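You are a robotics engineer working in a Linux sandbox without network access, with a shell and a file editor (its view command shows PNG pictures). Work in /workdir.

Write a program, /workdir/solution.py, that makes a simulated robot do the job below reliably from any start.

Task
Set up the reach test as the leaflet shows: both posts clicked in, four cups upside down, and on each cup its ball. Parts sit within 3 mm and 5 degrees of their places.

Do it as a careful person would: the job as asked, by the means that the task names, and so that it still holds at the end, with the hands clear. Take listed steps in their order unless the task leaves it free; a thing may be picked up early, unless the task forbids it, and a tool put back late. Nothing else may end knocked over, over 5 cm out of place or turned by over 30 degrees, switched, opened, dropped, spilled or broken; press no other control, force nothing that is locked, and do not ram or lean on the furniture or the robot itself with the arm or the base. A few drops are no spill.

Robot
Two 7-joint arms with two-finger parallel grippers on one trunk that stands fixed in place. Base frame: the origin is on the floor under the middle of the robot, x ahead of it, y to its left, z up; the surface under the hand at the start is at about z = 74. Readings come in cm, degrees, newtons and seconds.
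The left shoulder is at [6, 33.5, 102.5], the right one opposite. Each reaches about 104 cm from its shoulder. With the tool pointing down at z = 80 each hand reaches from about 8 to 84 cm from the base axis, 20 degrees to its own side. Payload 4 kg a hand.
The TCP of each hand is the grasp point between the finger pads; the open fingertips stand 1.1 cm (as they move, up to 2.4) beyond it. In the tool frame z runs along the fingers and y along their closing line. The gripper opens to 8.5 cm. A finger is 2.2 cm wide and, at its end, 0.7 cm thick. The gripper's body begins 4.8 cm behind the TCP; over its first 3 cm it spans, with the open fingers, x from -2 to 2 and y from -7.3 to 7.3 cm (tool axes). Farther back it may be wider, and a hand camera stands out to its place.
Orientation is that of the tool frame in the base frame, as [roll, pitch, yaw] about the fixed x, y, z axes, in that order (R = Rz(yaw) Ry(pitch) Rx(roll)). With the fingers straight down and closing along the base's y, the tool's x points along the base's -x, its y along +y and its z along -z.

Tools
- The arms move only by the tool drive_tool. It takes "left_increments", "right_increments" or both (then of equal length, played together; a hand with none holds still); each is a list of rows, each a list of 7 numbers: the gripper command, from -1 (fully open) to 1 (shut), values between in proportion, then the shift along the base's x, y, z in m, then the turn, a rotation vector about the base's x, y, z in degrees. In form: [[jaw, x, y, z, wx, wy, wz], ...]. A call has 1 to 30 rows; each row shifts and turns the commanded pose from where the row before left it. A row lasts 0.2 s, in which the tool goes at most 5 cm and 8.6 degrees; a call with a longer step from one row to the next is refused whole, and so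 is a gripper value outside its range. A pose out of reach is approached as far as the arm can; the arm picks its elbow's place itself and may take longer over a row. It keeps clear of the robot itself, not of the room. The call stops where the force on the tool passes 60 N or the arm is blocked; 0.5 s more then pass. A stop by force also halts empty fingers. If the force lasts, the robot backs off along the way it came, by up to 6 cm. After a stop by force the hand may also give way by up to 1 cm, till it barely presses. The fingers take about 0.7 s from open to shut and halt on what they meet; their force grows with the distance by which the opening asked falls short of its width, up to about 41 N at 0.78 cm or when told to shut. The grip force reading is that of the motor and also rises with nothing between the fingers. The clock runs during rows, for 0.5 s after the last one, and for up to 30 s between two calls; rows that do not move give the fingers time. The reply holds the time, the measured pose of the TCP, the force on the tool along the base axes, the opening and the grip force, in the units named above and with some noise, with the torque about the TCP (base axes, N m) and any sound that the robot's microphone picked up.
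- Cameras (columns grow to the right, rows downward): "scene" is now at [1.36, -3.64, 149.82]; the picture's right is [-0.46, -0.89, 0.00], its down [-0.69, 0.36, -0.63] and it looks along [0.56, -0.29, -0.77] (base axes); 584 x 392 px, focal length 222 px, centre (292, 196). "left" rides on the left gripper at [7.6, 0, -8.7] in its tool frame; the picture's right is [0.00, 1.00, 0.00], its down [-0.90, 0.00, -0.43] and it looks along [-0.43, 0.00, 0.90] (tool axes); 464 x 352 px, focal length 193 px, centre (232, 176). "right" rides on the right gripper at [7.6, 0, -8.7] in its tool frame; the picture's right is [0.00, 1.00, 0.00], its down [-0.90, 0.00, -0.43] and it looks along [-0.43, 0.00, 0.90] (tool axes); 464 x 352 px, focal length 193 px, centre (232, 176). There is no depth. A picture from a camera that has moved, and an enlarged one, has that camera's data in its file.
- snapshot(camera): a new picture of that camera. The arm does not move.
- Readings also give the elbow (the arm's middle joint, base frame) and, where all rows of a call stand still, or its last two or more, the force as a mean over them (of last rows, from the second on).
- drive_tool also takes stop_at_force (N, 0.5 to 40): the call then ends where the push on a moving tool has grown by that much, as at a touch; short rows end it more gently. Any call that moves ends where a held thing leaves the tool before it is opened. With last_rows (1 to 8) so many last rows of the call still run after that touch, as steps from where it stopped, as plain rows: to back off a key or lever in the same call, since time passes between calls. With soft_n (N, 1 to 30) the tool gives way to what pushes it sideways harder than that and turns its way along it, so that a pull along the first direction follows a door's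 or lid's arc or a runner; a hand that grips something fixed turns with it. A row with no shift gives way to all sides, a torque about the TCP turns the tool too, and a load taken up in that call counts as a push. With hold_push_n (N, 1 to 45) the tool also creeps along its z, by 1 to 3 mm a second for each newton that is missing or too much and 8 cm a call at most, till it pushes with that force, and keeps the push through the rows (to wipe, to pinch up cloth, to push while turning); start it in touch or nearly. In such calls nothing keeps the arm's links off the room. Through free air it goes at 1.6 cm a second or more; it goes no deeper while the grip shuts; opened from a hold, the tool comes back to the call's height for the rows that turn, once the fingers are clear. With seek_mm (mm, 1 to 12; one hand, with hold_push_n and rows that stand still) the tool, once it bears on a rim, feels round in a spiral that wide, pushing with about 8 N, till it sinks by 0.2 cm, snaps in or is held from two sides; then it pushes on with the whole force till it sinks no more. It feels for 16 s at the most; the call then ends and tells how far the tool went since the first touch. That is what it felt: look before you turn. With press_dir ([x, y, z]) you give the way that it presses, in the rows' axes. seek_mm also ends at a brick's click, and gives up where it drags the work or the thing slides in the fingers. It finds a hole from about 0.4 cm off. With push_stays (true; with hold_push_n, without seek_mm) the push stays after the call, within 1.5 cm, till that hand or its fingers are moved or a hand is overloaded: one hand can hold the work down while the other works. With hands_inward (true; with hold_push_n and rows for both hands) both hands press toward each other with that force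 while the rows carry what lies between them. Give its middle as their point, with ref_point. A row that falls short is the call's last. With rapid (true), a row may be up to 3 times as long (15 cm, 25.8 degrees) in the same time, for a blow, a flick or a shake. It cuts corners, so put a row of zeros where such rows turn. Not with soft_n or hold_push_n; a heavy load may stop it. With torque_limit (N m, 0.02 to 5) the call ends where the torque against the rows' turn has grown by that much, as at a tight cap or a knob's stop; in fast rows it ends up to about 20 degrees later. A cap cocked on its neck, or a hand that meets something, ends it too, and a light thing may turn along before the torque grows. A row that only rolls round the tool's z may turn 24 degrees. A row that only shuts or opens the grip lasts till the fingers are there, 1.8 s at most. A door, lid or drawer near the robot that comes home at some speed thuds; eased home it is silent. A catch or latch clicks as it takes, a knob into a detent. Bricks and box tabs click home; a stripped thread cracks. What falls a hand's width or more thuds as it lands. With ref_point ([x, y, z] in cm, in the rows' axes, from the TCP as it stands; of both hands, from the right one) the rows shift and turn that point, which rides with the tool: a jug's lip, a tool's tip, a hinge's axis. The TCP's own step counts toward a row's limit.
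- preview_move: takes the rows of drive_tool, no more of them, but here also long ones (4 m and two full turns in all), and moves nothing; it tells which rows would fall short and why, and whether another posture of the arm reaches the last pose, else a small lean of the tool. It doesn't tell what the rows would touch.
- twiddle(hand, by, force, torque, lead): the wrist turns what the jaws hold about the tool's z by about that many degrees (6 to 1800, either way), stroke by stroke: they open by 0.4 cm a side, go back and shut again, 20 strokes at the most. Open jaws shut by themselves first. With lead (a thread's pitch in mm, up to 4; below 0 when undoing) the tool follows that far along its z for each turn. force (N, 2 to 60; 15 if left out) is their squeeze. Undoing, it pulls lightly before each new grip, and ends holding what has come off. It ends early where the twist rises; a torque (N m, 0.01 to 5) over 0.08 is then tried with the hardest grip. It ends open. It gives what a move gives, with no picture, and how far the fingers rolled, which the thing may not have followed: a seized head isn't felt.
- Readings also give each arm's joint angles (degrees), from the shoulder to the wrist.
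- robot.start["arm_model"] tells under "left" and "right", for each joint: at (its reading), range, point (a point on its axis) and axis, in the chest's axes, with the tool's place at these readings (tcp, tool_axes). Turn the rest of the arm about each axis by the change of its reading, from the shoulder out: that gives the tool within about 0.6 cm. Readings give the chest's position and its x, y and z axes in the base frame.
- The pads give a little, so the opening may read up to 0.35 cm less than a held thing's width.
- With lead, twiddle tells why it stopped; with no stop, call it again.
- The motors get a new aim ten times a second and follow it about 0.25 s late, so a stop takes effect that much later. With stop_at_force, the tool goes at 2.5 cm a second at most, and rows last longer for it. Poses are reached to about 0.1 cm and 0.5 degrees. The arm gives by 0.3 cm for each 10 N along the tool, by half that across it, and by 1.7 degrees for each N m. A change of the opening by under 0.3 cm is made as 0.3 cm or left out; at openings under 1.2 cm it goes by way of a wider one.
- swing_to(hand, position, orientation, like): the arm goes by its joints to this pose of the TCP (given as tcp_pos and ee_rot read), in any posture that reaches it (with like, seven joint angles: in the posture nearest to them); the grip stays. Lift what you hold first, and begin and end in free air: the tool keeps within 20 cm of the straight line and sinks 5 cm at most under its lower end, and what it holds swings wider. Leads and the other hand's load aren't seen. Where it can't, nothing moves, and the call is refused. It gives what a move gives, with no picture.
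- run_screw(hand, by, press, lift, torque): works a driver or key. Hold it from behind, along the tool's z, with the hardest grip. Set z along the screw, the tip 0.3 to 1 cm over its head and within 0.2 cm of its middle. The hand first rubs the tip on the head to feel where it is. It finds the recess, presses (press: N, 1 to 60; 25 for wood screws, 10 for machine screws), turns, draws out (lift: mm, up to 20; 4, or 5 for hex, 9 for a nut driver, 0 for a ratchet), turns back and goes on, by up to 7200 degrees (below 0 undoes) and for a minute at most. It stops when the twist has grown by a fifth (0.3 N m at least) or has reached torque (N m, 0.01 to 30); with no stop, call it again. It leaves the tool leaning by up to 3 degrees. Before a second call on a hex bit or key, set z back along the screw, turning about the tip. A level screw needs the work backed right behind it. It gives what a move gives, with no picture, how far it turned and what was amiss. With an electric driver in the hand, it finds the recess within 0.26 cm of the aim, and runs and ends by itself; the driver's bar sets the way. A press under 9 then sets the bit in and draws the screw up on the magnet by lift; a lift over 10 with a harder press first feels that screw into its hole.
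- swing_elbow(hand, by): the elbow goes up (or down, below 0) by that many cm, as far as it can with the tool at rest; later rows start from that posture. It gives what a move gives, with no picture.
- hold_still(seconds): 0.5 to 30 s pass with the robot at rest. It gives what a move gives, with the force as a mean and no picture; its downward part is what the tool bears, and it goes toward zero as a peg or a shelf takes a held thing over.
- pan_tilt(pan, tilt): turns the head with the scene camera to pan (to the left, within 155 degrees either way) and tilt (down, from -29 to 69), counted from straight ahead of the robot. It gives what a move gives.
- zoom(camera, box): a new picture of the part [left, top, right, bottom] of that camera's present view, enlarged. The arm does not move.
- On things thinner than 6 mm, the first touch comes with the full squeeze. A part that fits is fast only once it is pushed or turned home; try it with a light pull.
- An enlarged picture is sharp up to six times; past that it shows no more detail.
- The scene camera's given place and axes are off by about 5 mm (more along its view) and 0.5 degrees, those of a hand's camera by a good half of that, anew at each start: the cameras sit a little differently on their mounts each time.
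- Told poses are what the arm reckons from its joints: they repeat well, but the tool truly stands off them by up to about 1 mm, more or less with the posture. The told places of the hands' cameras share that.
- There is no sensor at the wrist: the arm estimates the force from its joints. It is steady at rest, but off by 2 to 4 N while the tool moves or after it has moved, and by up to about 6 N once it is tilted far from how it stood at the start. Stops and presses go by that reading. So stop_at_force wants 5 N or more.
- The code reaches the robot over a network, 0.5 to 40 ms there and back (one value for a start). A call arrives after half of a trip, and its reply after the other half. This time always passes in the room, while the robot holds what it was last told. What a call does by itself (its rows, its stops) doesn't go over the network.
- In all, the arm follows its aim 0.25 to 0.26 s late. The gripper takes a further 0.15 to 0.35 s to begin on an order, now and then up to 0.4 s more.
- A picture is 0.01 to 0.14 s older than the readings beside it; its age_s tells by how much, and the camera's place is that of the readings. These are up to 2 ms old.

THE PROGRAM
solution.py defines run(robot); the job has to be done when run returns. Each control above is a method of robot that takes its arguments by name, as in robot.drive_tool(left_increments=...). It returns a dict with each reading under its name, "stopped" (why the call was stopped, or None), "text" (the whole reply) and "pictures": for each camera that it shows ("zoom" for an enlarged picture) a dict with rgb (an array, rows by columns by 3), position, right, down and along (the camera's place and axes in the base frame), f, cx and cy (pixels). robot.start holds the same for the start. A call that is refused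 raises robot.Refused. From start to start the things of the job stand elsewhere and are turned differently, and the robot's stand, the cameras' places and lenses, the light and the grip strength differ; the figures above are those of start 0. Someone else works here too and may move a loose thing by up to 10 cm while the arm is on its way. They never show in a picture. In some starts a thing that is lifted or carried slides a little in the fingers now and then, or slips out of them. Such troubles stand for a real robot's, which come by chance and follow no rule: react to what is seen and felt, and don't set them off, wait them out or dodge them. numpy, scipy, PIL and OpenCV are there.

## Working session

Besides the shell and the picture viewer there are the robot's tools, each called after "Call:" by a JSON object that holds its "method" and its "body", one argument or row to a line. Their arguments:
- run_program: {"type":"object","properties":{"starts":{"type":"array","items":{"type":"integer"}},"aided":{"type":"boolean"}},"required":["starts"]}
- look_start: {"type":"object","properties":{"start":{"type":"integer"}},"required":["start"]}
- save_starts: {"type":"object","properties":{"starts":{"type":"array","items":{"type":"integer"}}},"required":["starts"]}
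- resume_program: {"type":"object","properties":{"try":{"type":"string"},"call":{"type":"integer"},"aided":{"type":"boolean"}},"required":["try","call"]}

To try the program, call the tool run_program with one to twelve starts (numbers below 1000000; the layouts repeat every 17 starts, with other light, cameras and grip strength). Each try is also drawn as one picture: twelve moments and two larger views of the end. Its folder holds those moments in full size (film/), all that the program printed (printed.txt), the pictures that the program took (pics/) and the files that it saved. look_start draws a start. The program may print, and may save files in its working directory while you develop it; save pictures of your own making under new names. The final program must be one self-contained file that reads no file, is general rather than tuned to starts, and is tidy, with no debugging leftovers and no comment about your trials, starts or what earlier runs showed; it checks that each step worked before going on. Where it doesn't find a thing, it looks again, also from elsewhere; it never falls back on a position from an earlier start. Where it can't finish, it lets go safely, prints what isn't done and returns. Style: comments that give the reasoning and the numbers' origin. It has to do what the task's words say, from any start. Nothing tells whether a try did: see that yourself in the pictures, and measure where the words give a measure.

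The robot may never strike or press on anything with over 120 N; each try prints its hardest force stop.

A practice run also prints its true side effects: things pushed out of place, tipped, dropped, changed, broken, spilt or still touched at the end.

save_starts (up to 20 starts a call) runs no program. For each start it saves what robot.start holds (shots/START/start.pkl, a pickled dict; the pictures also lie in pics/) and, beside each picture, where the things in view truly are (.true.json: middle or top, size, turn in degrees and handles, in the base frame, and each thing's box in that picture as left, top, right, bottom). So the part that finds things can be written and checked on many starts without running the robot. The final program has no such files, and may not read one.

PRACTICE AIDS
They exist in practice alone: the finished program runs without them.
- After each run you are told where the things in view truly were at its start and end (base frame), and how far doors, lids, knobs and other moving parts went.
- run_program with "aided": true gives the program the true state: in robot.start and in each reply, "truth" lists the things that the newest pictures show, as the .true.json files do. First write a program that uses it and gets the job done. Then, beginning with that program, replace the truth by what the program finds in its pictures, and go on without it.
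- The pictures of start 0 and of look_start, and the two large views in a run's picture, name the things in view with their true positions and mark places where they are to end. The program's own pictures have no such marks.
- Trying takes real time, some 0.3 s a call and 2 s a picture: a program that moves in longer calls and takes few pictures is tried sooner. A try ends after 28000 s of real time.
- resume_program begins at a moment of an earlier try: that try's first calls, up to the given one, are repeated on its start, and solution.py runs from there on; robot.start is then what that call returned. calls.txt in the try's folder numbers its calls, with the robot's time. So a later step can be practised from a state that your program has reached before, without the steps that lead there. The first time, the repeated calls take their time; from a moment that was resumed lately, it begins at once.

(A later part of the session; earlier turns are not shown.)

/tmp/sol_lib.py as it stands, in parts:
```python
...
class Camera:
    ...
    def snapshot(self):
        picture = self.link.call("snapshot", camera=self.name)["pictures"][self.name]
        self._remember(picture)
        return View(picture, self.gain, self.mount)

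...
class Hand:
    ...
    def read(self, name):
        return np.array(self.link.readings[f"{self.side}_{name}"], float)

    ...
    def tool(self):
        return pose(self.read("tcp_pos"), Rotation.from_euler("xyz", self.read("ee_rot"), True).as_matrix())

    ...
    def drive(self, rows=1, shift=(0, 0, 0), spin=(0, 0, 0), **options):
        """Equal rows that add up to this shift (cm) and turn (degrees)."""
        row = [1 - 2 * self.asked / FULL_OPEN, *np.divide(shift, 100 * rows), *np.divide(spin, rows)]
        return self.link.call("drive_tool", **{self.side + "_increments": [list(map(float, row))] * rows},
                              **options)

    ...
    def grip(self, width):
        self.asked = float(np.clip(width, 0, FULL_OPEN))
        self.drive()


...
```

```bash
cd /workdir && cat src/90_debug.py mk.sh lg.sh ed.py pk.py sel.py sh.py; cat t_plan.py t_survey.py lib.py; cat resume.txt; ls runs; ls runs/025* | head -80
```

```text
# ======== dev only
import time as _t, traceback as _tb, pickle as _pk
np.set_printoptions(precision=2, suppress=True, linewidth=200)
_N = [0]; _J = [None]; _calls = [0]
def _log(*a): print(f"[{_calls[0]} {_J[0].link.readings['time_s']:.0f}s]" if _J[0] else '', *a, flush=True)
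_call = Link.call
def _lcall(self, control, **a):
    _calls[0] += 1
    r = _call(self, control, **a)
    extra = [l for l in r.get('text', '').split('\n') if any(k in l.lower() for k in ('heard', 'touch'))]
    if r.get('stopped') or extra or 'hold_push_n' in a or a.get('stop_at_force', 0) == 6:
        side = a.get('hand') or ('left' if 'left_increments' in a else 'right')
        _log('   ', control, side, 'z', r[side + '_tcp_pos'][2], 'F', r[side + '_force'], 'stopped:', str(r.get('stopped'))[:110], [e[:70] for e in extra])
    return r
Link.call = _lcall
SAVE = True
_vi = View.__init__
def _vinit(self, picture, gain=1.0, mount=np.eye(4)):
    _vi(self, picture, gain, mount); self.gain = gain; self.name = picture
View.__init__ = _vinit
_base = [0]
_fit = fit
def fit(views, solids, colour, in_camera, spread, reach, start=0.0):
    import sys
    x, s, v = _fit(views, solids, colour, in_camera, spread, reach, start)
    f = sys._getframe(1); names = []
    while f: names.append(f.f_code.co_name); f = f.f_back
    who = next((n for n in names if n in ('measure_held', 'seat_offset', 'calibrate', 'approach', 'pick', 'check_placed', 'find_part', 'find_plate', 'search')), '?')
    if who not in ('find_part', 'find_plate') and (who != 'search' or s < .7):
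        _N[0] += 1
        _log(f'  fit#{_N[0]} {who} {colour} x={x} sup={s:.2f} vis={v:.2f}')
        ims = []
        for view in views:
            im = np.uint8(np.clip(view.rgb * 255, 0, 255)); im[view.hidden > 0] //= np.array([1, 2, 1], np.uint8)
            pl = in_camera(x, view); p, n = view.outline(solids, pl); uv = view.pixels(apply(pl, p))
            off, seen = view.edges(colour, uv, n, 5, view.f / pl[2, 3]) if colour == 'blue' else view.rim(uv, n, 3)
            for (u, w), o in zip(uv, off): cv2.circle(im, (int(u * 16), int(w * 16)), 16, (0, 255, 0) if abs(o) < max(1.2, .09 * view.f / pl[2, 3]) else (255, 0, 0), -1, cv2.LINE_AA, 4)
            ims.append(im)
        if len(views) == 1 and SAVE:
            _pk.dump(dict(pic={**view.name, 'rgb': cv2.imencode('.png', view.name['rgb'], [cv2.IMWRITE_PNG_COMPRESSION, 3])[1]}, gain=view.gain, pose=view.pose, hidden=np.packbits(view.hidden > 0), place=pl, first=in_camera(0 * x, view), colour=colour, solids=solids, who=who), open(f'f{_N[0]:03d}.pkl', 'wb'))
        if len(ims) == 8: ims = [np.vstack([np.hstack(ims[:4]), np.hstack(ims[4:])])]
        cv2.imwrite(f'f{_N[0]:03d}_{who}.jpg', ims[0][..., ::-1])
    return x, s, v
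def _wrap(cls, name, show):
    old = getattr(cls, name)
    def new(self, *a, **k):
        t = _t.process_time(); r = old(self, *a, **k); m = show(self, a, r)
        if m: _log(name, m, f'({_t.process_time() - t:.1f})')
        return r
    setattr(cls, name, new)
def _tl(T): return f'{T[:3, 3]} roll {np.degrees(np.arctan2(-T[0, 1], T[1, 1])):.0f} lean {lean_of(T):.0f}'
_wrap(Planner, 'best_picking', lambda s, a, r: f'{a[0].name} at {a[0].pose[:3, 3]} tilt {angle(a[0].pose[:3, 2], UP):.0f} seated={a[2]} cost {r[0]:.1f} ' + (f'{r[1].side} {_tl(r[2])} sw {r[3]}' if r[1] else ''))
_wrap(Planner, 'way', lambda s, a, r: f'{a[0].side} {_tl(a[1])} sw {a[2]} legs {len(r)}')
_wrap(Hand, 'grip', lambda s, a, r: f'{a[0]:.2f} -> {s.opening} F {s.read("grip_force")}' if s.asked < s.opening - .05 or a[0] < 4.5 else '')
_wrap(Job, 'calibrate', lambda s, a, r: f'plate {s.plate[:3, 3]}')
def _keep(s, a, r):
    _pk.dump(dict(plate=s.plate, level=s.level, mounts=[c.mount for c in (s.head, s.hands[0].camera, s.hands[1].camera)], parts=[(p.pose, p.placed) for p in s.parts], start=_S[0], asked=[h.asked for h in s.hands]), open(f'state{_calls[0]}.pkl', 'wb'))
    m = [p.name for p in s.parts if p.pose is None]
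    return 'missing ' + str(m) if m else ''
_wrap(Job, 'survey', _keep)
_S = [None]
def run(robot):
    import os, types
    try:
        if set(robot.start.get('pictures', {})) >= {'left', 'right'}:
            _S[0] = robot.start
            _J[0] = job = Job(robot)
            job.run()
        else:
            f, _, code = open('/workdir/resume.txt').read().partition('\n'); d = _pk.load(open('/workdir/runs/' + f, 'rb')); _S[0] = d['start']
            _base[0] = _calls[0] = int(f.split('state')[1][:-4])
            _J[0] = job = Job(types.SimpleNamespace(start=d['start']))
            job.link.robot = robot; job.link.readings.update(robot.start)
            job.plate, job.level, job.calibrated = d['plate'], d['level'], True
            for c, m in zip((job.head, job.hands[0].camera, job.hands[1].camera), d['mounts']): c.mount = m
            for p, (a, b) in zip(job.parts, d['parts']): p.pose, p.placed = a, b
            for h, a in zip(job.hands, d['asked']): h.asked = a
            exec(code.strip() or 'job.run()', {**globals(), 'job': job})
    except Exception: print(''.join(_tb.format_exc().splitlines(True)[-7:]))
    _log('placed', sum(p.placed for p in job.parts))
    print(' ' * 1500)
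#!/bin/sh
cd /workdir
if [ "$1" = final ]; then cat src/[0-8]*.py > solution.py; else cat src/*.py > solution.py; fi
python -m pyflakes solution.py 2>/dev/null | head; python -m py_compile solution.py; wc -l solution.py
#!/bin/sh
# lg.sh run [grep-args]: log without routine lines
grep -v '^\s*$' runs/$1/printed.txt | grep -v -E "check_placed|search| way |calibrate" | sed -E 's/stopped in row [0-9]+ \((left|right) hand\): //; s/the force on the tool changed by as much.*/FORCE/; s/; the commanded pose.*//; s/ +/ /g' | cut -c1-150
def sub(f,a,b):
    f='/workdir/src/'+f; s=open(f).read(); assert s.count(a)==1,(f,a,s.count(a)); open(f,'w').write(s.replace(a,b))
def block(f,a,b,new):
    """replace from a up to (not incl.) b"""
    f='/workdir/src/'+f; s=open(f).read(); i=s.index(a); j=s.index(b,i+1) if b else len(s); open(f,'w').write(s[:i]+new+s[j:])
import sys,glob
from dev import *
# usage: pk.py ncols scale run:n,n,n ...
ims=[];labs=[]
for a in sys.argv[3:]:
    r,ns=a.split(':')
    for n in ns.split(','):
        f=glob.glob(f'runs/{r}/f{int(n):03d}_*.jpg')[0]; im=np.array(Image.open(f).convert('RGB')); s=float(sys.argv[2])*464/im.shape[1]
        ims.append(cv2.resize(im,None,fx=s,fy=s,interpolation=cv2.INTER_AREA)); labs.append(r.split('start')[-1]+':'+os.path.basename(f)[1:-4])
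sheet(ims,int(sys.argv[1]),labels=labs)
import sys,glob,re
from dev import *
# usage: sel.py runglob regex max_per_run ncols scale  -> sheet of fit overlays whose log line matches
ims=[];labs=[]
for run in sorted(glob.glob('runs/'+sys.argv[1])):
    L=[l for l in open(run+'/printed.txt') if 'fit#' in l and re.search(sys.argv[2],l)][:int(sys.argv[3])]
    for l in L:
        n=int(re.search(r'fit#(\d+)',l)[1]); f=glob.glob(f'{run}/f{n:03d}_*.jpg')[0]
        im=np.array(Image.open(f).convert('RGB')); s=float(sys.argv[5])*464/im.shape[1]
        ims.append(cv2.resize(im,None,fx=s,fy=s,interpolation=cv2.INTER_AREA)); labs.append(run.split('start')[1]+':'+os.path.basename(f)[1:-4]+' '+re.search(r'sup=(\S+)',l)[1])
sheet(ims,int(sys.argv[4]),labels=labs)
import sys,glob
from dev import *
# usage: sh.py run ncols scale patterns...
run=glob.glob('runs/'+sys.argv[1])[0]; n=int(sys.argv[2]); sc=float(sys.argv[3])
fs=[f for p in sys.argv[4:] for f in sorted(glob.glob(f'{run}/{p}')) if not f.endswith('json')]
sheet([cv2.resize(np.array(Image.open(f).convert('RGB')),None,fx=sc,fy=sc,interpolation=cv2.INTER_AREA) for f in fs],n,labels=[os.path.basename(f)[:-4] for f in fs])
import sys,time
from dev import *
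from lib import *
np.set_printoptions(precision=1,suppress=True,linewidth=200)
class Mock:
    class Refused(Exception): pass
    def __init__(s,i):
        s.start=start(i); s.i=i
        s.A={h:Arm(s.start['arm_model'][h],np.array(s.start['chest position'])) for h in('left','right')}
    def pan_tilt(s,**k): return {}
    def snapshot(s,camera): return {'pictures':{'scene':loadpic(f'runs/009_start{s.i}/pics/005_scene.png')}}
    def zoom(s,camera,box): s.box=box; return {'pictures':{'zoom':loadpic(f'runs/009_start{s.i}/pics/006_zoom.png')}}
    def swing_to(s,hand,position,orientation,like): return {hand+'_tcp_pos':position,hand+'_ee_rot':orientation,hand+'_joint angles':like,'stopped':None}
def tl(T): return f'r{np.degrees(np.arctan2(-T[0, 1], T[1, 1])):.0f} l{lean_of(T):.0f}'
for i in map(int,sys.argv[1:]):
    m=Mock(i); j=Job(m); t=time.time()
    j.planner.room=Room([j.screen(j.head.snapshot())],74); j.survey()
    out=f'{i} {np.array(m.box)}:'
    for p in j.parts:
        for rep in range(2):
            c,h,tool,sw=j.planner.best_picking(p,j.goals(p),True)
            out+=f' | {p.name[:3]}{p.name.split()[1][0]} {c:.0f}'
            if c<20: out+=f' {h.side[0]} {tl(tool)}'; break
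            fp=j.planner.free_places(p); c2,h2,tool2,sw2=j.planner.best_picking(p,fp,False)
            out+=f' reloc {c2:.0f}'
            if c2>=c: break
            p.pose=j.planner.best_placing(h2,p,held_as(p,tool2),fp)[1]; out+=f' {h2.side[0]} {tl(tool2)} ->{p.pose[:3,3]}'
        p.pose,p.placed=p.goal(j.plate),True
    print(out,f'{time.time()-t:.0f}s',flush=True)
import sys,time
from dev import *
from lib import *
def truth(i):
    out=[]
    for f in glob.glob(f'shots/{i}/pics/*.true.json'):
        d=json.load(open(f)); out+=[v for v in d.values() if isinstance(v,list)][0]
    return out
ims=[];maps=[]
for i in map(int,sys.argv[1:]):
    t0=time.time()
    wide=loadpic(f'runs/009_start{i}/pics/005_scene.png'); z=loadpic(f'runs/009_start{i}/pics/006_zoom.png')
    g=table_gain(wide,74)
    V,W=View(z,g),View(wide,g)
    room=Room([V,W],74); t1=time.time()
    plate=room.plate=find_plate(V,74); t2=time.time()
    V.hidden|=V.silhouette(PLATE_BLUE,plate,0.1)
    parts=leaflet_steps(); todo=list(parts); T=truth(i); s=''
    while todo:
        same=[p for p in todo if p.colour==todo[0].colour]
        res=[find_part(V,p,room) for p in same]
        k=int(np.argmax([r[0] for r in res])); p=same[k]; p.pose=res[k][1]; todo.remove(p)
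        if p.pose is None: s+=f' {p.name}:NONE'; continue
        V.hidden|=V.silhouette(p.shape.solids,p.pose,0.1)
        c=apply(p.pose,p.shape.hull); loc=p.shape.hull; mid=apply(p.pose,[(loc.max(0)+loc.min(0))/2])[0]
        e=min([np.linalg.norm(mid[:2]-t['centre'][:2]) for t in T if (p.name if p.shape.kind=='post' else p.shape.kind) in t['name']]+[99])
        s+=f' {p.name.split()[0][:3]}{p.name.split()[1][0]}:{res[k][0]:.2f}/{e:.1f}'+(f'/t{angle(p.pose[:3,2],UP):.0f}' if p.pose[2,2]<.99 else '')
    t3=time.time()
    im=np.uint8(np.clip(V.rgb*255,0,255)); im=cv2.resize(im,None,fx=1.15,fy=1.15)
    for v in (V,W):
        v.hidden|=v.silhouette([PLATE_SLAB]+PLATE_BLUE,plate,0.7)
        for p in parts:
            if p.pose is not None: v.hidden|=v.silhouette([p.shape.hull],p.pose,0.7)
    room.add_clutter([V,W]); t4=time.time()
    print(i,f'{t1-t0:.1f} {t2-t1:.1f} {t3-t2:.1f} {t4-t3:.1f}',np.round(plate[:2,3],1),[(np.round(n,2).tolist(),float(e.round(1))) for n,e in room.walls],'\n  ',s)
    m=ortho(wide,74,10,120,-80,70,4,0)[::-1,::-1].copy()
    for pr,c in zip(room.prisms,[(255,0,255),(0,255,0),(255,0,0)]):
        cs,_=cv2.findContours(np.uint8(pr.across<=0),cv2.RETR_LIST,cv2.CHAIN_APPROX_NONE); cv2.drawContours(m,cs,-1,c,1)
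    for p in parts:
        if p.pose is not None:
            for so in p.shape.solids:
                h=cv2.convexHull(np.int32((apply(p.pose,so)[:,1::-1]-GRID[0,0,::-1])/CELL)); cv2.polylines(m,[h],True,(255,255,255),1)
    maps.append(m[::-1,::-1][:, 60:560].copy())
sheet(maps,3,labels=sys.argv[1:])
import glob
src=''.join(open(f).read() for f in sorted(glob.glob('/workdir/src/[0-8]*.py')))
open('/tmp/sol_lib.py','w').write(src)
exec(compile(src,'/tmp/sol_lib.py','exec'))
023_start2/state231.pkl
h=job.hands[0]; R=job.link.robot
def tr(r):
    for t in r['truth']:
        if 'cup' in t['name'] and abs(t['centre'][1]+13.6)<2: print({k:v for k,v in t.items() if k!='box'})
tr(R.start); print(h.tool, h.opening, h.read('grip_force'))
h.asked=3.5
for k in range(7):
    r=h.drive(3,(0,0,-0.5)); r2=R.snapshot(camera='left'); print(h.tool[:3,3],h.read('force'),h.opening); tr(r2)
002_start0
003_start0
004_start0
005_start0
007_start0
008_start0
009_start1
009_start10
009_start11
009_start12
009_start2
009_start3
009_start4
009_start5
009_start6
009_start7
009_start8
009_start9
010_start0
011_start0
012_start0
013_start0
014_start0
015_start0
016_start0
017_start0
018_start0
019_start0
020_start0
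021_start0
022_start0
023_start1
023_start2
023_start3
023_start4
023_start5
023_start6
024_start2
025_start10
025_start11
025_start12
025_start7
025_start8
025_start9
runs/025_start10:
calls.txt
f001_calibrate.jpg
f002.pkl
f002_calibrate.jpg
f003.pkl
f003_approach.jpg
f004.pkl
f004_pick.jpg
f005.pkl
f005_measure_held.jpg
f006.pkl
f006_seat_offset.jpg
f007.pkl
f007_check_placed.jpg
f008.pkl
f008_approach.jpg
f009.pkl
f009_approach.jpg
f010.pkl
f010_approach.jpg
f011.pkl
f011_pick.jpg
f012.pkl
f012_measure_held.jpg
f013.pkl
f013_seat_offset.jpg
f014.pkl
f014_check_placed.jpg
f015.pkl
f015_check_placed.jpg
f016.pkl
f016_approach.jpg
f017.pkl
f017_pick.jpg
f018.pkl
f018_check_placed.jpg
f019.pkl
f019_check_placed.jpg
f020.pkl
f020_check_placed.jpg
f021.pkl
f021_check_placed.jpg
f022.pkl
f022_search.jpg
f023.pkl
f023_check_placed.jpg
f024.pkl
f024_check_placed.jpg
f025.pkl
f025_search.jpg
f026.pkl
f026_check_placed.jpg
f027.pkl
f027_check_placed.jpg
f028.pkl
f028_search.jpg
f029.pkl
f029_check_placed.jpg
f030.pkl
f030_check_placed.jpg
f031.pkl
f031_search.jpg
f032.pkl
f032_check_placed.jpg
f033.pkl
f033_check_placed.jpg
f034.pkl
f034_search.jpg
f035.pkl
f035_check_placed.jpg
f036.pkl
f036_check_placed.jpg
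f037.pkl
f037_search.jpg
film
film.png
pics
printed.txt
solution.py
```

```bash
cd /workdir && for s in 7 8; do echo == $s; sh lg.sh 025_start$s | head -75; done
```

```text
== 7
[30 58s] best_picking tall post at [ 68.99 -23.52 76.71] tilt 77 seated=True cost 8.6 right [ 68.86 -24.06 77.6 ] roll -103 lean -32 sw 0 (0.1)
[33 68s] fit#3 approach blue x=[ 0.05 -0.14 -0.13 -0.24 -0.22 0.45] sup=1.00 vis=1.00
[38 74s] fit#4 pick blue x=[ 0.03 -0.02 0.01 0.12 0.35 -0.05] sup=0.95 vis=1.00
[39 75s] grip 0.00 -> 5.35 F 27.5 (0.0)
[45 84s] fit#5 measure_held blue x=[ 0.15 0.05 0.03 -2.96 -1.52 -3.79 0. ] sup=1.00 vis=0.89
[45 84s] fit#6 seat_offset blue x=[-0. 0.05 -0. ] sup=1.00 vis=1.00
[47 85s] fit#7 measure_held blue x=[-0.03 0.03 0.01 -0.33 0.02 -0.35 0. ] sup=0.99 vis=0.89
[47 85s] fit#8 seat_offset blue x=[0.01 0. 0.02] sup=1.00 vis=1.00
[51 92s] drive_tool right z 83.78 F [-3.2, -1.7, 19.8] stopped: None []
[52 94s] drive_tool right z 83.73 F [-7.0, -3.2, 27.5] stopped: None ['heard: snap']
[53 95s] drive_tool right z 83.73 F [0.3, -1.9, 1.1] stopped: FORCE
[54 97s] drive_tool right z 83.73 F [-0.4, -2.3, 0.7] stopped: FORCE
[60 104s] best_picking short post at [64.77 -6.08 78.3 ] tilt 0 seated=True cost 3.8 right [64.26 -5.97 79.21] roll -12 lean 30 sw -15 (0.2)
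[63 110s] fit#10 approach blue x=[ 0. 0.03 -0.13 -0.27 -0.37 -6.6 ] sup=0.99 vis=1.00
[63 110s] fit#11 approach blue x=[ -0.01 0.03 -0.11 -0.11 -0.35 -32.74] sup=0.97 vis=1.00
[63 110s] fit#12 approach blue x=[ 0. 0.03 -0.12 -0.3 -0.31 23.14] sup=0.99 vis=1.00
[66 114s] fit#13 pick blue x=[-0.01 -0. 0.04 -0.03 0.24 0.69] sup=0.90 vis=1.00
[67 115s] grip 0.00 -> 5.35 F 27.3 (0.0)
[71 120s] fit#14 measure_held blue x=[-0.06 0.06 -0.02 -0. 0.32 -0.43 0. ] sup=1.00 vis=0.57
[71 120s] fit#15 seat_offset blue x=[ 0.01 0.04 -0.04] sup=1.00 vis=1.00
[75 126s] drive_tool right z 80.46 F [-5.9, -3.3, 19.9] stopped: None []
[76 128s] drive_tool right z 80.34 F [-9.4, -5.2, 28.1] stopped: None ['heard: snap']
[77 129s] drive_tool right z 80.34 F [-0.2, -0.9, 0.8] stopped: FORCE
[78 131s] drive_tool right z 80.34 F [-0.3, -1.3, -0.5] stopped: FORCE
[83 137s] best_picking yellow cup at [68.11 10.74 77.24] tilt 0 seated=True cost 3.9 left [67.78 10.69 78.5 ] roll 7 lean 15 sw 15 (0.4)
[86 143s] fit#18 approach yellow x=[-0.21 -0.05 0.06 -0.21 -1.01 -0.14] sup=0.96 vis=1.00
[90 147s] fit#19 pick yellow x=[-0.03 -0.02 -0.04 0.23 -0.06 -3.1 ] sup=0.93 vis=1.00
[91 148s] grip 3.50 -> 3.76 F 5.7 (0.0)
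[99 167s] fit#20 measure_held yellow x=[ 0.08 -0.03 0.01 -0.74 0.58 -1.03 0.11] sup=1.00 vis=0.74
[99 167s] fit#21 seat_offset blue x=[0.03 0.21 0. ] sup=1.00 vis=0.39
[101 170s] drive_tool left z 84.13 F [-0.9, 0.1, 3.4] stopped: None []
[102 170s] fit#22 measure_held yellow x=[-0.07 -0. 0.09 0.12 0.25 0.44 -0.33] sup=1.00 vis=0.75
[110 188s] best_picking black cup at [45.96 11.63 77.25] tilt 0 seated=True cost 3.6 left [46.45 12.05 78.37] roll -139 lean 30 sw 0 (0.4)
[114 200s] fit#25 approach black x=[ 0.22 0.08 -0.11 -0.2 0.47 -4.94] sup=0.95 vis=1.00
[117 204s] fit#26 pick black x=[ 0. -0.03 -0.02 0.03 -0.59 3.15] sup=0.96 vis=1.00
[118 205s] grip 3.50 -> 3.8 F 7.6 (0.0)
[124 215s] fit#27 measure_held black x=[ 0.04 0.07 0.36 1.47 0.83 -1.46 0.14] sup=0.99 vis=0.77
[124 215s] fit#28 seat_offset blue x=[ 0. 0.19 -0.07] sup=1.00 vis=0.54
[126 218s] drive_tool left z 87.73 F [-1.1, 0.3, 4.0] stopped: None []
[127 218s] fit#29 measure_held black x=[-0.02 -0.03 0.15 -0.18 1.46 -0.03 -0.03] sup=1.00 vis=0.79
[135 236s] best_picking red cup at [40.11 3.51 77.25] tilt 0 seated=True cost 3.3 left [40.62 3.92 78.38] roll -141 lean 30 sw 0 (0.5)
[139 248s] fit#32 approach red x=[ 0.2 0.13 -0.11 0.12 0.25 -0.81] sup=0.92 vis=1.00
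[142 252s] fit#33 pick red x=[ 0.02 -0.02 -0.02 0.12 -0.44 3.74] sup=0.96 vis=1.00
[143 253s] grip 3.50 -> 3.8 F 9.0 (0.0)
[145 254s] swing_to left z 84.2 F [-1.2, 0.0, 0.6] stopped: stopped (left hand): the held thing left the tool
Red cup: the left arm's swing was stopped: stopped (left hand): the held thing left the tool
[151 268s] survey missing ['red cup'] (1.1)
Red cup: it is nowhere to be seen.
[193 356s] survey missing ['red cup'] (1.1)
Red cup: it is nowhere to be seen.
[235 443s] survey missing ['red cup'] (1.1)
Red cup: it is nowhere to be seen.
[277 531s] survey missing ['red cup'] (1.2)
Red cup: it is nowhere to be seen.
[319 618s] survey missing ['red cup'] (1.2)
Red cup: it is nowhere to be seen.
[361 706s] survey missing ['red cup'] (1.2)
Red cup: it is nowhere to be seen.
[403 794s] survey missing ['red cup'] (1.1)
Red cup: it is nowhere to be seen.
Not done: red cup, purple cup, blue ball, pink ball, white ball, yellow ball
[441 875s] placed 4
== 8
[28 53s] best_picking tall post at [ 66.22 -43.53 76.73] tilt 77 seated=True cost 6.5 right [ 65.84 -43.12 77.62] roll 132 lean -32 sw 0 (0.1)
[29 60s] grip 6.98 -> 7.04 F 0.0 (0.0)
[35 75s] fit#3 approach blue x=[-0.11 0.14 -0.1 0.19 0.07 -0.01] sup=0.99 vis=1.00
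[38 78s] fit#4 pick blue x=[ 0.05 0. 0.04 -0.13 0.16 -0.06] sup=0.98 vis=1.00
[39 80s] grip 0.00 -> 5.36 F 38.3 (0.0)
[45 97s] fit#5 measure_held blue x=[ 0.16 0.05 0.06 -0.22 0.34 -0.07 0. ] sup=1.00 vis=0.90
[45 97s] fit#6 seat_offset blue x=[-0.03 -0.03 -0. ] sup=1.00 vis=1.00
[49 104s] drive_tool right z 83.81 F [-1.6, -1.0, 19.4] stopped: None ['heard: snap']
[50 105s] drive_tool right z 83.8 F [2.1, 0.2, 0.6] stopped: FORCE
[51 106s] drive_tool right z 83.8 F [1.5, 1.5, -2.4] stopped: FORCE
[58 117s] best_picking short post at [ 69.15 -11.45 78.32] tilt 0 seated=True cost 3.8 right [ 68.64 -11.32 79.23] roll -14 lean 30 sw -15 (0.2)
[61 123s] fit#8 approach blue x=[ 0.02 -0.09 -0.03 0.12 -0.15 9.43] sup=0.86 vis=1.00
[61 123s] fit#9 approach blue x=[ 0.03 -0.09 -0.04 0.1 -0.27 -18.39] sup=0.86 vis=1.00
[61 123s] fit#10 approach blue x=[ 0.02 -0.09 -0.03 0.13 0.01 18.08] sup=0.78 vis=1.00
[64 127s] fit#11 pick blue x=[ 0.03 -0. 0.03 0.08 0.09 -0.77] sup=0.86 vis=0.98
[65 129s] grip 0.00 -> 5.36 F 38.8 (0.0)
[69 132s] fit#12 measure_held blue x=[-0.02 -0.03 0.02 0.61 0.41 0.54 0. ] sup=1.00 vis=0.84
[69 132s] fit#13 seat_offset blue x=[-0.04 -0.02 -0.02] sup=1.00 vis=1.00
[75 140s] drive_tool right z 80.41 F [-4.9, -2.7, 18.3] stopped: None ['heard: snap']
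[76 142s] drive_tool right z 80.42 F [0.6, 0.1, 1.3] stopped: FORCE
[77 143s] drive_tool right z 80.42 F [-0.4, 0.8, -1.2] stopped: FORCE
[82 149s] best_picking yellow cup at [74.27 9.66 77.27] tilt 0 seated=True cost 3.9 left [73.88 10.18 78.39] roll -54 lean 30 sw -15 (0.2)
[88 166s] fit#16 approach yellow x=[ 0.2 -0.01 -0.04 -0.14 0.05 -0.13] sup=1.00 vis=1.00
[92 171s] fit#17 pick yellow x=[-0.06 -0.02 0. -0.07 -0.04 -4.37] sup=0.95 vis=1.00
[93 172s] grip 3.50 -> 3.77 F 7.2 (0.0)
[95 175s] swing_to left z 86.77 F [-1.3, -2.8, 0.6] stopped: stopped (left hand): the held thing left the tool
Yellow cup: the left arm's swing was stopped: stopped (left hand): the held thing left the tool
[103 194s] survey missing ['white ball'] (1.5)
[103 194s] best_picking yellow cup at [70.89 -3.18 75.84] tilt 102 seated=True cost inf (0.1)
[103 194s] best_picking yellow cup at [70.89 -3.18 75.84] tilt 102 seated=False cost inf (0.0)
Yellow cup: there is no room to grasp it.
[105 194s] survey missing ['white ball'] (1.2)
[105 194s] best_picking yellow cup at [70.89 -3.18 75.84] tilt 102 seated=True cost inf (0.0)
[105 194s] best_picking yellow cup at [70.89 -3.18 75.84] tilt 102 seated=False cost inf (0.0)
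Yellow cup: there is no room to grasp it.
[107 194s] survey missing ['white ball'] (1.2)
[107 194s] best_picking yellow cup at [70.89 -3.18 75.84] tilt 102 seated=True cost inf (0.0)
[107 194s] best_picking yellow cup at [70.89 -3.18 75.84] tilt 102 seated=False cost inf (0.0)
Yellow cup: there is no room to grasp it.
[109 194s] survey missing ['white ball'] (1.2)
[109 194s] best_picking yellow cup at [70.89 -3.18 75.84] tilt 102 seated=True cost inf (0.0)
[109 194s] best_picking yellow cup at [70.89 -3.18 75.84] tilt 102 seated=False cost inf (0.0)
Yellow cup: there is no room to grasp it.
[111 194s] survey missing ['white ball'] (1.2)
[111 194s] best_picking yellow cup at [70.89 -3.18 75.84] tilt 102 seated=True cost inf (0.1)
[111 194s] best_picking yellow cup at [70.89 -3.18 75.84] tilt 102 seated=False cost inf (0.0)
Yellow cup: there is no room to grasp it.
[113 194s] survey missing ['white ball'] (1.2)
[113 194s] best_picking yellow cup at [70.89 -3.18 75.84] tilt 102 seated=True cost inf (0.0)
[113 194s] best_picking yellow cup at [70.89 -3.18 75.84] tilt 102 seated=False cost inf (0.0)
Yellow cup: there is no room to grasp it.
[115 194s] survey missing ['white ball'] (1.2)
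[115 194s] best_picking yellow cup at [70.89 -3.18 75.84] tilt 102 seated=True cost inf (0.0)
[115 194s] best_picking yellow cup at [70.89 -3.18 75.84] tilt 102 seated=False cost inf (0.0)
Yellow cup: there is no room to grasp it.
Not done: yellow cup, black cup, red cup, purple cup, blue ball, pink ball, white ball, yellow ball
[115 194s] placed 2
```

```bash
cd /workdir && for s in 9 10 11 12; do echo == $s; sh lg.sh 025_start$s | grep -E "grip |left the tool|measure_held|best_picking" | grep -v "cost inf" | head -24; done; for s in 1 2 3 4 5 6; do echo == $s; sh lg.sh 023_start$s | grep -E "grip |left the tool" | head -12 | sed -E 's/\(0.0\)//' | tr '\n' ';'; echo; done
```

```text
== 9
[27 52s] best_picking tall post at [ 65.19 -23.07 76.72] tilt 77 seated=True cost 27.1 right [ 64.96 -23.27 77.72] roll -139 lean -17 sw 15 (0.1)
[27 52s] best_picking tall post at [ 65.19 -23.07 76.72] tilt 77 seated=False cost 12.4 right [ 65.37 -22.92 77.74] roll -139 lean 13 sw 0 (0.2)
[28 59s] grip 6.98 -> 7.06 F 0.1 (0.0)
[34 70s] grip 0.00 -> 5.34 F 39.3 (0.0)
[38 78s] fit#5 measure_held blue x=[ 0.37 0.04 0.7 1.84 -30.51 1.05 0. ] sup=0.71 vis=0.93
[47 100s] best_picking tall post at [27.47 4. 76.74] tilt 77 seated=False cost 6.1 right [27.96 4.01 77.67] roll -180 lean 28 sw -15 (0.4)
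[55 118s] grip 0.00 -> 5.34 F 39.4 (0.0)
[59 125s] fit#8 measure_held blue x=[ 0.03 0.02 -0.04 -0.7 -0.6 -0.28 0. ] sup=0.94 vis=0.87
[66 138s] best_picking tall post at [ 36.08 -24.31 76.79] tilt 77 seated=True cost 6.5 left [ 35.82 -24.46 77.79] roll -150 lean -17 sw 45 (0.1)
[78 164s] grip 0.00 -> 5.34 F 39.6 (0.0)
[87 178s] fit#11 measure_held blue x=[-0.01 0.09 0.1 0.59 -0.5 -0.35 0. ] sup=0.97 vis=0.85
[99 200s] best_picking short post at [64.39 -2.5 78.32] tilt 0 seated=True cost 4.0 left [64.39 -1.98 79.22] roll -90 lean 30 sw 0 (0.2)
[109 221s] grip 0.00 -> 5.3 F 39.8 (0.0)
[114 226s] fit#18 measure_held blue x=[ 0.03 0.08 -0.04 -0.6 0.37 -0.88 0. ] sup=1.00 vis=0.81
[128 252s] best_picking yellow cup at [61.17 13.21 77.27] tilt 0 seated=True cost 3.8 left [61.21 13.54 78.52] roll -98 lean 15 sw 0 (0.4)
[139 274s] grip 3.50 -> 3.67 F 7.3 (0.0)
[141 278s] swing_to left z 93.37 F [1.0, -2.8, -0.3] stopped: stopped (left hand): the held thing left the tool
Yellow cup: the left arm's swing was stopped: stopped (left hand): the held thing left the tool
== 10
[27 52s] best_picking tall post at [ 35.54 -19.74 76.85] tilt 77 seated=True cost 9.4 left [ 35.53 -20.05 77.85] roll -90 lean -17 sw 15 (0.1)
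[40 85s] grip 0.00 -> 5.41 F 40.2 (0.0)
[45 95s] fit#5 measure_held blue x=[ 0. 0.14 0.09 0.93 -0.42 -0.4 0. ] sup=1.00 vis=0.92
[57 117s] best_picking short post at [67.45 -4.49 78.43] tilt 0 seated=True cost 3.7 left [66.93 -4.58 79.34] roll 9 lean 30 sw 15 (0.2)
[64 128s] grip 0.00 -> 5.37 F 40.7 (0.0)
[68 132s] fit#12 measure_held blue x=[ 0.05 0.05 -0.05 0.15 0.33 0.85 0. ] sup=1.00 vis=0.84
[80 148s] best_picking yellow cup at [62.06 14.03 77.38] tilt 0 seated=True cost 3.7 left [62.02 14.36 78.64] roll -83 lean 15 sw 0 (0.4)
[90 170s] grip 3.50 -> 3.67 F 7.0 (0.0)
[91 171s] drive_tool left z 84.68 F [1.0, -0.5, -0.3] stopped: the held thing left the tool
Yellow cup: the left hand ended 0.1 cm short (the held thing left the tool
== 11
[28 56s] best_picking tall post at [ 71.02 -43.18 76.74] tilt 77 seated=False cost 9.1 right [ 71.12 -42.97 77.76] roll -115 lean 13 sw 15 (0.1)
[29 63s] grip 6.98 -> 7.06 F 0.1 (0.0)
[37 75s] grip 0.00 -> 5.36 F 32.3 (0.0)
[42 86s] fit#5 measure_held blue x=[ 0.05 0.12 0.1 -0.03 -0.58 -0.43 0. ] sup=0.97 vis=0.87
[45 91s] grip 6.98 -> 7.06 F 0.1 (0.0)
[49 102s] best_picking tall post at [29.42 5.95 76.74] tilt 77 seated=True cost 17.8 left [29.11 5.95 77.74] roll 180 lean -17 sw 15 (0.1)
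[49 102s] best_picking tall post at [29.42 5.95 76.74] tilt 77 seated=False cost 6.0 left [29.91 5.95 77.67] roll 180 lean 28 sw 15 (0.4)
[57 120s] grip 0.00 -> 5.36 F 32.6 (0.0)
[60 122s] fit#8 measure_held blue x=[ 0.09 0.09 -0.16 -1.28 -1.26 -0.37 0. ] sup=0.93 vis=0.85
[67 138s] best_picking tall post at [29.44 6.1 76.7 ] tilt 77 seated=True cost 16.0 left [29.13 6.1 77.71] roll -180 lean -17 sw 15 (0.1)
[67 138s] best_picking tall post at [29.44 6.1 76.7 ] tilt 77 seated=False cost 6.0 left [29.93 6.11 77.63] roll -180 lean 28 sw 15 (0.4)
[75 156s] grip 0.00 -> 5.36 F 32.4 (0.0)
[78 158s] fit#11 measure_held blue x=[ 0.05 0.07 -0.11 -0.94 -1.2 -0.28 0. ] sup=0.92 vis=0.85
[85 174s] best_picking tall post at [29.47 6. 76.74] tilt 77 seated=True cost 14.8 left [29.17 6. 77.74] roll 180 lean -17 sw 15 (0.1)
[86 176s] grip 6.98 -> 7.06 F 0.0 (0.0)
[95 196s] grip 0.00 -> 5.36 F 33.0 (0.0)
[101 208s] fit#14 measure_held blue x=[ 0.13 0.09 0.01 -3.26 -2.12 -2.87 0. ] sup=1.00 vis=0.88
[103 209s] fit#16 measure_held blue x=[-0.01 -0.02 -0.02 -0.34 -0.2 -0.3 0. ] sup=1.00 vis=0.85
[115 232s] best_picking short post at [40.34 -2.25 78.31] tilt 0 seated=True cost 2.8 left [40.63 -1.81 79.22] roll -123 lean 30 sw 0 (0.3)
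[123 250s] grip 0.00 -> 5.33 F 32.8 (0.0)
[127 255s] fit#23 measure_held blue x=[ 0.09 -0.06 -0.05 -0.36 0.51 -0.75 0. ] sup=1.00 vis=0.56
[141 285s] best_picking yellow cup at [71.13 12.78 77.26] tilt 0 seated=True cost 3.8 left [70.82 12.65 78.51] roll 22 lean 15 sw 0 (0.3)
[148 296s] grip 3.50 -> 3.71 F 11.4 (0.0)
[150 301s] swing_to left z 85.4 F [0.3, 0.0, -1.0] stopped: stopped (left hand): the held thing left the tool
== 12
[28 52s] best_picking tall post at [84.29 3.46 76.65] tilt 77 seated=False cost 16.2 left [83.57 3.4 77.42] roll -175 lean -43 sw 15 (0.1)
[36 76s] grip 0.00 -> 5.37 F 25.6 (0.0)
[44 92s] fit#5 measure_held blue x=[-0.03 0.03 0.09 -0.08 4.2 1.2 0. ] sup=0.93 vis=0.67
[50 101s] best_picking tall post at [36.07 -4.29 76.71] tilt 77 seated=True cost 6.5 left [35.8 -4.45 77.71] roll -150 lean -17 sw 30 (0.1)
[62 125s] grip 0.00 -> 5.37 F 25.2 (0.0)
[64 128s] swing_to left z 87.66 F [-2.2, -0.6, 2.7] stopped: stopped (left hand): the held thing left the tool
Tall post: the left arm's swing was stopped: stopped (left hand): the held thing left the tool
[65 129s] grip 3.60 -> 3.61 F 0.1 (0.0)
[71 147s] best_picking tall post at [36.43 -2.14 76.64] tilt 77 seated=True cost 6.2 right [36.15 -2.04 77.65] roll 160 lean -17 sw -15 (0.1)
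[81 170s] grip 0.00 -> 5.37 F 25.8 (0.0)
[82 171s] drive_tool right z 83.54 F [-0.8, 0.2, 1.0] stopped: the held thing left the tool
Tall post: the right hand ended 0.1 cm short (the held thing left the tool
[83 172s] grip 1.60 -> 1.61 F 0.1 (0.0)
[89 190s] best_picking tall post at [36.03 -1.95 76.64] tilt 77 seated=True cost 6.3 right [35.75 -1.84 77.65] roll 159 lean -17 sw -15 (0.1)
[99 213s] grip 0.00 -> 5.37 F 26.1 (0.0)
[105 231s] fit#12 measure_held blue x=[-0.1 -0.12 0.06 0.34 -0.26 0.56 0. ] sup=0.93 vis=0.79
[121 257s] best_picking short post at [ 76.71 -25.92 78.24] tilt 0 seated=False cost 4.0 right [ 76.46 -25.81 79.25] roll -23 lean 15 sw 0 (0.1)
[133 273s] best_picking short post at [ 76.63 -25.95 78.23] tilt 0 seated=False cost 3.9 right [ 76.38 -25.84 79.24] roll -23 lean 15 sw 0 (0.1)
[144 289s] best_picking short post at [ 76.64 -25.95 78.2 ] tilt 0 seated=False cost 4.0 right [ 76.39 -25.85 79.22] roll -23 lean 15 sw 0 (0.1)
[155 305s] best_picking short post at [ 76.66 -25.95 78.21] tilt 0 seated=False cost 4.0 right [ 76.41 -25.84 79.22] roll -23 lean 15 sw 0 (0.1)
[166 320s] best_picking short post at [ 76.62 -25.92 78.26] tilt 0 seated=False cost 3.9 right [ 76.37 -25.82 79.27] roll -22 lean 15 sw 0 (0.1)
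[167 323s] grip 6.98 -> 7.04 F 0.1 (0.0)
[177 337s] best_picking short post at [ 76.63 -25.94 78.24] tilt 0 seated=False cost 4.0 right [ 76.38 -25.84 79.25] roll -22 lean 15 sw 0 (0.1)
[178 339s] grip 6.98 -> 7.04 F 0.1 (0.0)
== 1
[38 78s] grip 0.00 -> 5.37 F 39.6 ;[61 126s] grip 0.00 -> 5.4 F 39.9 ;[88 176s] grip 6.98 -> 7.05 F 0.1 ;[103 209s] grip 0.00 -> 5.37 F 39.8 ;[131 264s] grip 3.50 -> 3.75 F 8.9 ;[154 306s] grip 3.50 -> 3.75 F 8.3 ;[179 350s] grip 3.50 -> 3.75 F 8.7 ;[200 381s] grip 3.50 -> 3.81 F 8.6 ;[222 415s] grip 3.35 -> 3.57 F 5.1 ;[245 454s] grip 3.35 -> 3.6 F 4.7 ;
== 2
[40 79s] grip 0.00 -> 5.35 F 44.4 ;[67 127s] grip 0.00 -> 5.33 F 44.2 ;[92 174s] grip 5.50 -> 5.57 F 0.1 ;[101 193s] grip 3.50 -> 3.67 F 8.6 ;[141 254s] grip 3.50 -> 3.77 F 11.8 ;[164 297s] grip 3.50 -> 3.77 F 11.8 ;[194 355s] grip 3.50 -> 3.77 F 11.6 ;[218 401s] grip 3.50 -> 3.77 F 12.5 ;[239 440s] grip 3.50 -> 3.77 F 14.6 ;[285 518s] grip 3.50 -> 3.77 F 15.2 ;[307 551s] grip 3.35 -> 3.53 F 6.3 ;[327 579s] grip 3.35 -> 3.55 F 6.1 ;
== 3
[29 58s] grip 6.98 -> 7.04 F 0.0 ;[38 79s] grip 0.00 -> 5.36 F 44.8 ;[59 125s] grip 0.00 -> 5.36 F 44.5 ;[86 172s] grip 0.00 -> 5.36 F 44.7 ;[111 214s] grip 3.50 -> 3.76 F 8.8 ;[135 258s] grip 3.50 -> 3.76 F 8.7 ;[162 302s] grip 3.50 -> 3.72 F 8.5 ;[186 343s] grip 3.50 -> 3.76 F 8.6 ;[211 382s] grip 3.35 -> 3.6 F 4.5 ;[235 424s] grip 3.35 -> 3.56 F 6.3 ;
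== 4
[28 56s] grip 6.98 -> 7.05 F 0.1 ;[34 65s] grip 0.00 -> 5.35 F 30.5 ;[58 120s] grip 0.00 -> 5.35 F 30.7 ;[74 147s] grip 6.98 -> 7.05 F 0.0 ;[87 167s] grip 0.00 -> 5.35 F 30.6 ;[100 192s] grip 6.98 -> 7.05 F 0.2 ;[114 217s] grip 3.50 -> 3.73 F 7.7 ;[142 270s] grip 3.50 -> 3.8 F 8.5 ;[195 335s] grip 3.50 -> 3.8 F 8.4 ;[238 383s] grip 3.50 -> 3.8 F 8.5 ;[261 424s] grip 3.50 -> 3.75 F 7.8 ;[289 464s] grip 3.35 -> 3.6 F 4.9 ;
== 5
[34 66s] grip 0.00 -> 5.35 F 32.0 ;[55 108s] grip 0.00 -> 5.35 F 31.4 ;[75 148s] grip 0.00 -> 5.35 F 31.8 ;[101 193s] grip 0.00 -> 5.35 F 31.6 ;[132 255s] grip 3.50 -> 3.81 F 7.1 ;[142 264s] grip 5.50 -> 5.57 F 0.1 ;[157 297s] grip 3.50 -> 3.81 F 7.2 ;[167 314s] grip 5.50 -> 5.57 F 0.0 ;[172 320s] grip 5.50 -> 5.57 F 0.0 ;[179 335s] grip 3.50 -> 3.75 F 9.2 ;[204 376s] grip 3.50 -> 3.81 F 8.4 ;[228 415s] grip 3.35 -> 3.61 F 5.1 ;
== 6
[37 76s] grip 0.00 -> 5.36 F 35.1 ;[58 123s] grip 0.00 -> 5.4 F 34.8 ;[87 178s] grip 0.00 -> 5.28 F 34.6 ;[116 234s] grip 3.50 -> 3.72 F 5.2 ;[142 279s] grip 3.50 -> 3.76 F 7.6 ;[185 348s] grip 3.50 -> 3.76 F 8.7 ;[221 410s] grip 3.50 -> 3.76 F 9.1 ;[245 455s] grip 3.50 -> 3.76 F 7.1 ;[273 500s] grip 3.50 -> 3.76 F 9.2 ;[300 549s] grip 3.35 -> 3.61 F 4.8 ;[322 585s] grip 3.35 -> 3.5 F 9.8 ;[323 586s] drive_tool right z 81.74 F [1.3, 3.6, -1.6] stopped: the held thing left the tool;
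```

```bash
cd /workdir && sed -n 135,152p runs/025_start7/calls.txt | cut -c1-260; echo; sed -n 90,98p runs/025_start8/calls.txt | cut -c1-260; ls runs/025_start8/pics | head -5; ls runs/025_start8/film
```

```text
135 236.6 s zoom
136 238.1 s drive_tool
137 242.9 s swing_to
138 247.8 s swing_to
139 247.8 s zoom
140 248.6 s drive_tool
141 251.5 s drive_tool
142 251.5 s zoom
143 252.7 s drive_tool
144 253.8 s drive_tool
145 254.4 s swing_to
146 255.5 s drive_tool
147 258.4 s drive_tool
148 263.3 s swing_to
149 268.2 s swing_to
150 268.3 s zoom
151 269.1 s zoom
152 269.4 s zoom

90 167.7 s drive_tool
91 170.7 s drive_tool
92 170.7 s zoom
93 172.1 s drive_tool
94 173.2 s drive_tool
95 174.7 s swing_to
96 176.7 s drive_tool
97 179.6 s drive_tool
98 183.3 s swing_to
000_left.json
000_left.png
000_right.json
000_right.png
000_scene.json
00_0s.png
01_8s.png
02_21s.png
03_41s.png
04_56s.png
05_75s.png
06_87s.png
07_108s.png
08_130s.png
09_155s.png
10_177s.png
11_204s.png
```

```bash
cd /workdir && ls runs/025_start8/state*; cat > resume.txt <<'E'
025_start8/state82.pkl
h=job.hands[0]; R=job.link.robot
def tr(r):
    for t in r['truth']:
        if 'cup' in t['name'] and abs(t['centre'][0]-74)<4 and abs(t['centre'][1]-9.6)<4: return {k:v for k,v in t.items() if k in('centre','size','tilt')}
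print(h.tool[:3,3], h.opening, tr(R.snapshot(camera='left')))
h.grip(3.2)
print(h.tool[:3,3], h.opening, h.read('grip_force'), tr(R.snapshot(camera='left')))
for k in range(8):
    r=h.drive(2,(0,0,2 if k else 6)); r2=R.snapshot(camera='left'); print(h.tool[:3,3],h.opening,h.read('grip_force'),r['stopped'],tr(r2))
E
./mk.sh
```

```text
runs/025_start8/state103.pkl
runs/025_start8/state105.pkl
runs/025_start8/state107.pkl
runs/025_start8/state109.pkl
runs/025_start8/state111.pkl
runs/025_start8/state113.pkl
runs/025_start8/state115.pkl
runs/025_start8/state28.pkl
runs/025_start8/state58.pkl
runs/025_start8/state6.pkl
runs/025_start8/state82.pkl
1510 solution.py
```

Call:
{"method": "resume_program", "body": {
  "try": "025_start8",
  "call": 92,
  "aided": true
}}

```text
start 8: the program ran to its end; ended at 181 s after 19 calls; force stops 0; side effects: wt cup near is still touched; picture: runs/026_start8/film.png
truly, at the start (base frame, cm): target cup middle [47.1, -5.6, 76.2], turned 64.0 degrees; target ball middle [74.9, 1.0, 76.0], turned -83.0 degrees; target cup middle [74.4, 9.5, 76.2], turned 124.0 degrees; target ball middle [69.3, -28.7, 76.0], turned -178.0 degrees; target cup middle [55.5, -0.2, 76.2], turned 85.0 degrees; target ball middle [47.1, -16.1, 76.0], turned 90.0 degrees; target cup middle [57.8, 12.0, 76.2], turned 124.0 degrees; target ball middle [38.5, -22.3, 76.0], turned -171.0 degrees; short post middle [69.3, -11.6, 76.6], turned -169.0 degrees; tall post middle [68.4, -46.0, 75.9], turned -48.0 degrees; gripper finger middle [54.1, 24.0, 75.8], turned -90.0 degrees; ball holder middle [64.0, -35.5, 74.5], turned -90.0 degrees; gripper finger middle [58.9, 24.0, 75.8], turned -90.0 degrees; finger stand middle [56.5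, 24.5, 74.7], turned -90.0 degrees; joint pin middle [53.9, 33.5, 74.8], turned -90.0 degrees; joint pin middle [53.9, 38.5, 74.8], turned -90.0 degrees
truly, at the end (base frame, cm): target cup middle [47.1, -5.6, 76.2], turned 64.0 degrees; target ball middle [74.9, 1.0, 76.0], turned -83.0 degrees; target cup middle [74.6, 9.4, 96.2], turned 124.0 degrees; target ball middle [69.3, -28.7, 76.0], turned -178.0 degrees; target cup middle [55.5, -0.2, 76.2], turned 85.0 degrees; target ball middle [47.1, -16.1, 76.0], turned 90.0 degrees; target cup middle [57.8, 12.0, 76.2], turned 124.0 degrees; target ball middle [38.5, -22.3, 76.0], turned -171.0 degrees; short post middle [64.4, -13.4, 77.8], turned -179.0 degrees; tall post middle [64.4, -23.8, 79.5], turned -180.0 degrees; gripper palm middle [73.5, 22.7, 76.3], turned -90.0 degrees; gripper finger middle [58.9, 24.0, 75.8], turned -90.0 degrees; finger stand middle [56.5, 24.5, 74.7], turned -90.0 degrees; forearm link middle [73.5, 34.8, 76.4], turned -90.0 degrees; gripper finger middle [54.1, 24.0, 75.8], turned -90.0 degrees; link stand middle [73.5, 36.5, 75.3], turned -90.0 degrees
5], 'tilt': 180}
[83 173s] grip 3.20 -> 3.68 F 17.6 (0.0)
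[73.98 10.16 78.34] 3.68 17.6 {'centre': [74.5, 9.5, 76.2], 'size': [5.0, 5.0, 4.5], 'tilt': 180}
[73.96 10.11 84.3 ] 3.68 18.1 None {'centre': [74.4, 9.5, 82.2], 'size': [5.0, 5.0, 4.5], 'tilt': 180}
[73.98 10.17 86.37] 3.68 17.9 None {'centre': [74.5, 9.5, 84.3], 'size': [5.0, 5.0, 4.5], 'tilt': 180}
[74.06 10.13 88.38] 3.68 17.6 None {'centre': [74.6, 9.5, 86.3], 'size': [5.0, 5.0, 4.5], 'tilt': 180}
[73.97 10.16 90.34] 3.64 16.3 None {'centre': [74.5, 9.5, 88.1], 'size': [5.0, 5.0, 4.5], 'tilt': 180}
[74.07 10.18 92.36] 3.64 16.5 None {'centre': [74.6, 9.5, 90.1], 'size': [5.0, 5.0, 4.5], 'tilt': 180}
[74.02 10.07 94.38] 3.64 16.1 None {'centre': [74.6, 9.4, 92.1], 'size': [5.0, 5.0, 4.5], 'tilt': 180}
[74.04 10.17 96.36] 3.64 17.2 None {'centre': [74.6, 9.5, 94.1], 'size': [5.0, 5.0, 4.5], 'tilt': 180}
[74.03 10.14 98.41] 3.64 16.5 None {'centre': [74.6, 9.4, 96.2], 'size': [5.0, 5.0, 4.5], 'tilt': 180}
[91 181s] placed 2
```

```bash
cd /workdir && cat > resume.txt <<'E'
025_start8/state82.pkl
h=job.hands[0]; R=job.link.robot
def tr(r):
    for t in r['truth']:
        if 'cup' in t['name'] and abs(t['centre'][0]-74)<4 and abs(t['centre'][1]-9.6)<4: return {k:v for k,v in t.items() if k not in('box','name','handles')}
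for a in (3.2,2.89,2.5,0):
    h.asked=a; r=h.drive(); r=h.drive(5)
    print(a, h.opening, h.read('grip_force'), [l for l in r['text'].split('\n') if 'heard' in l], tr(R.snapshot(camera='left')))
h.grip(5.5); h.grip(3.5); print(h.opening); h.grip(5.5); h.drive(3,(0,0,6))
E
./mk.sh
```

```text
1510 solution.py
```

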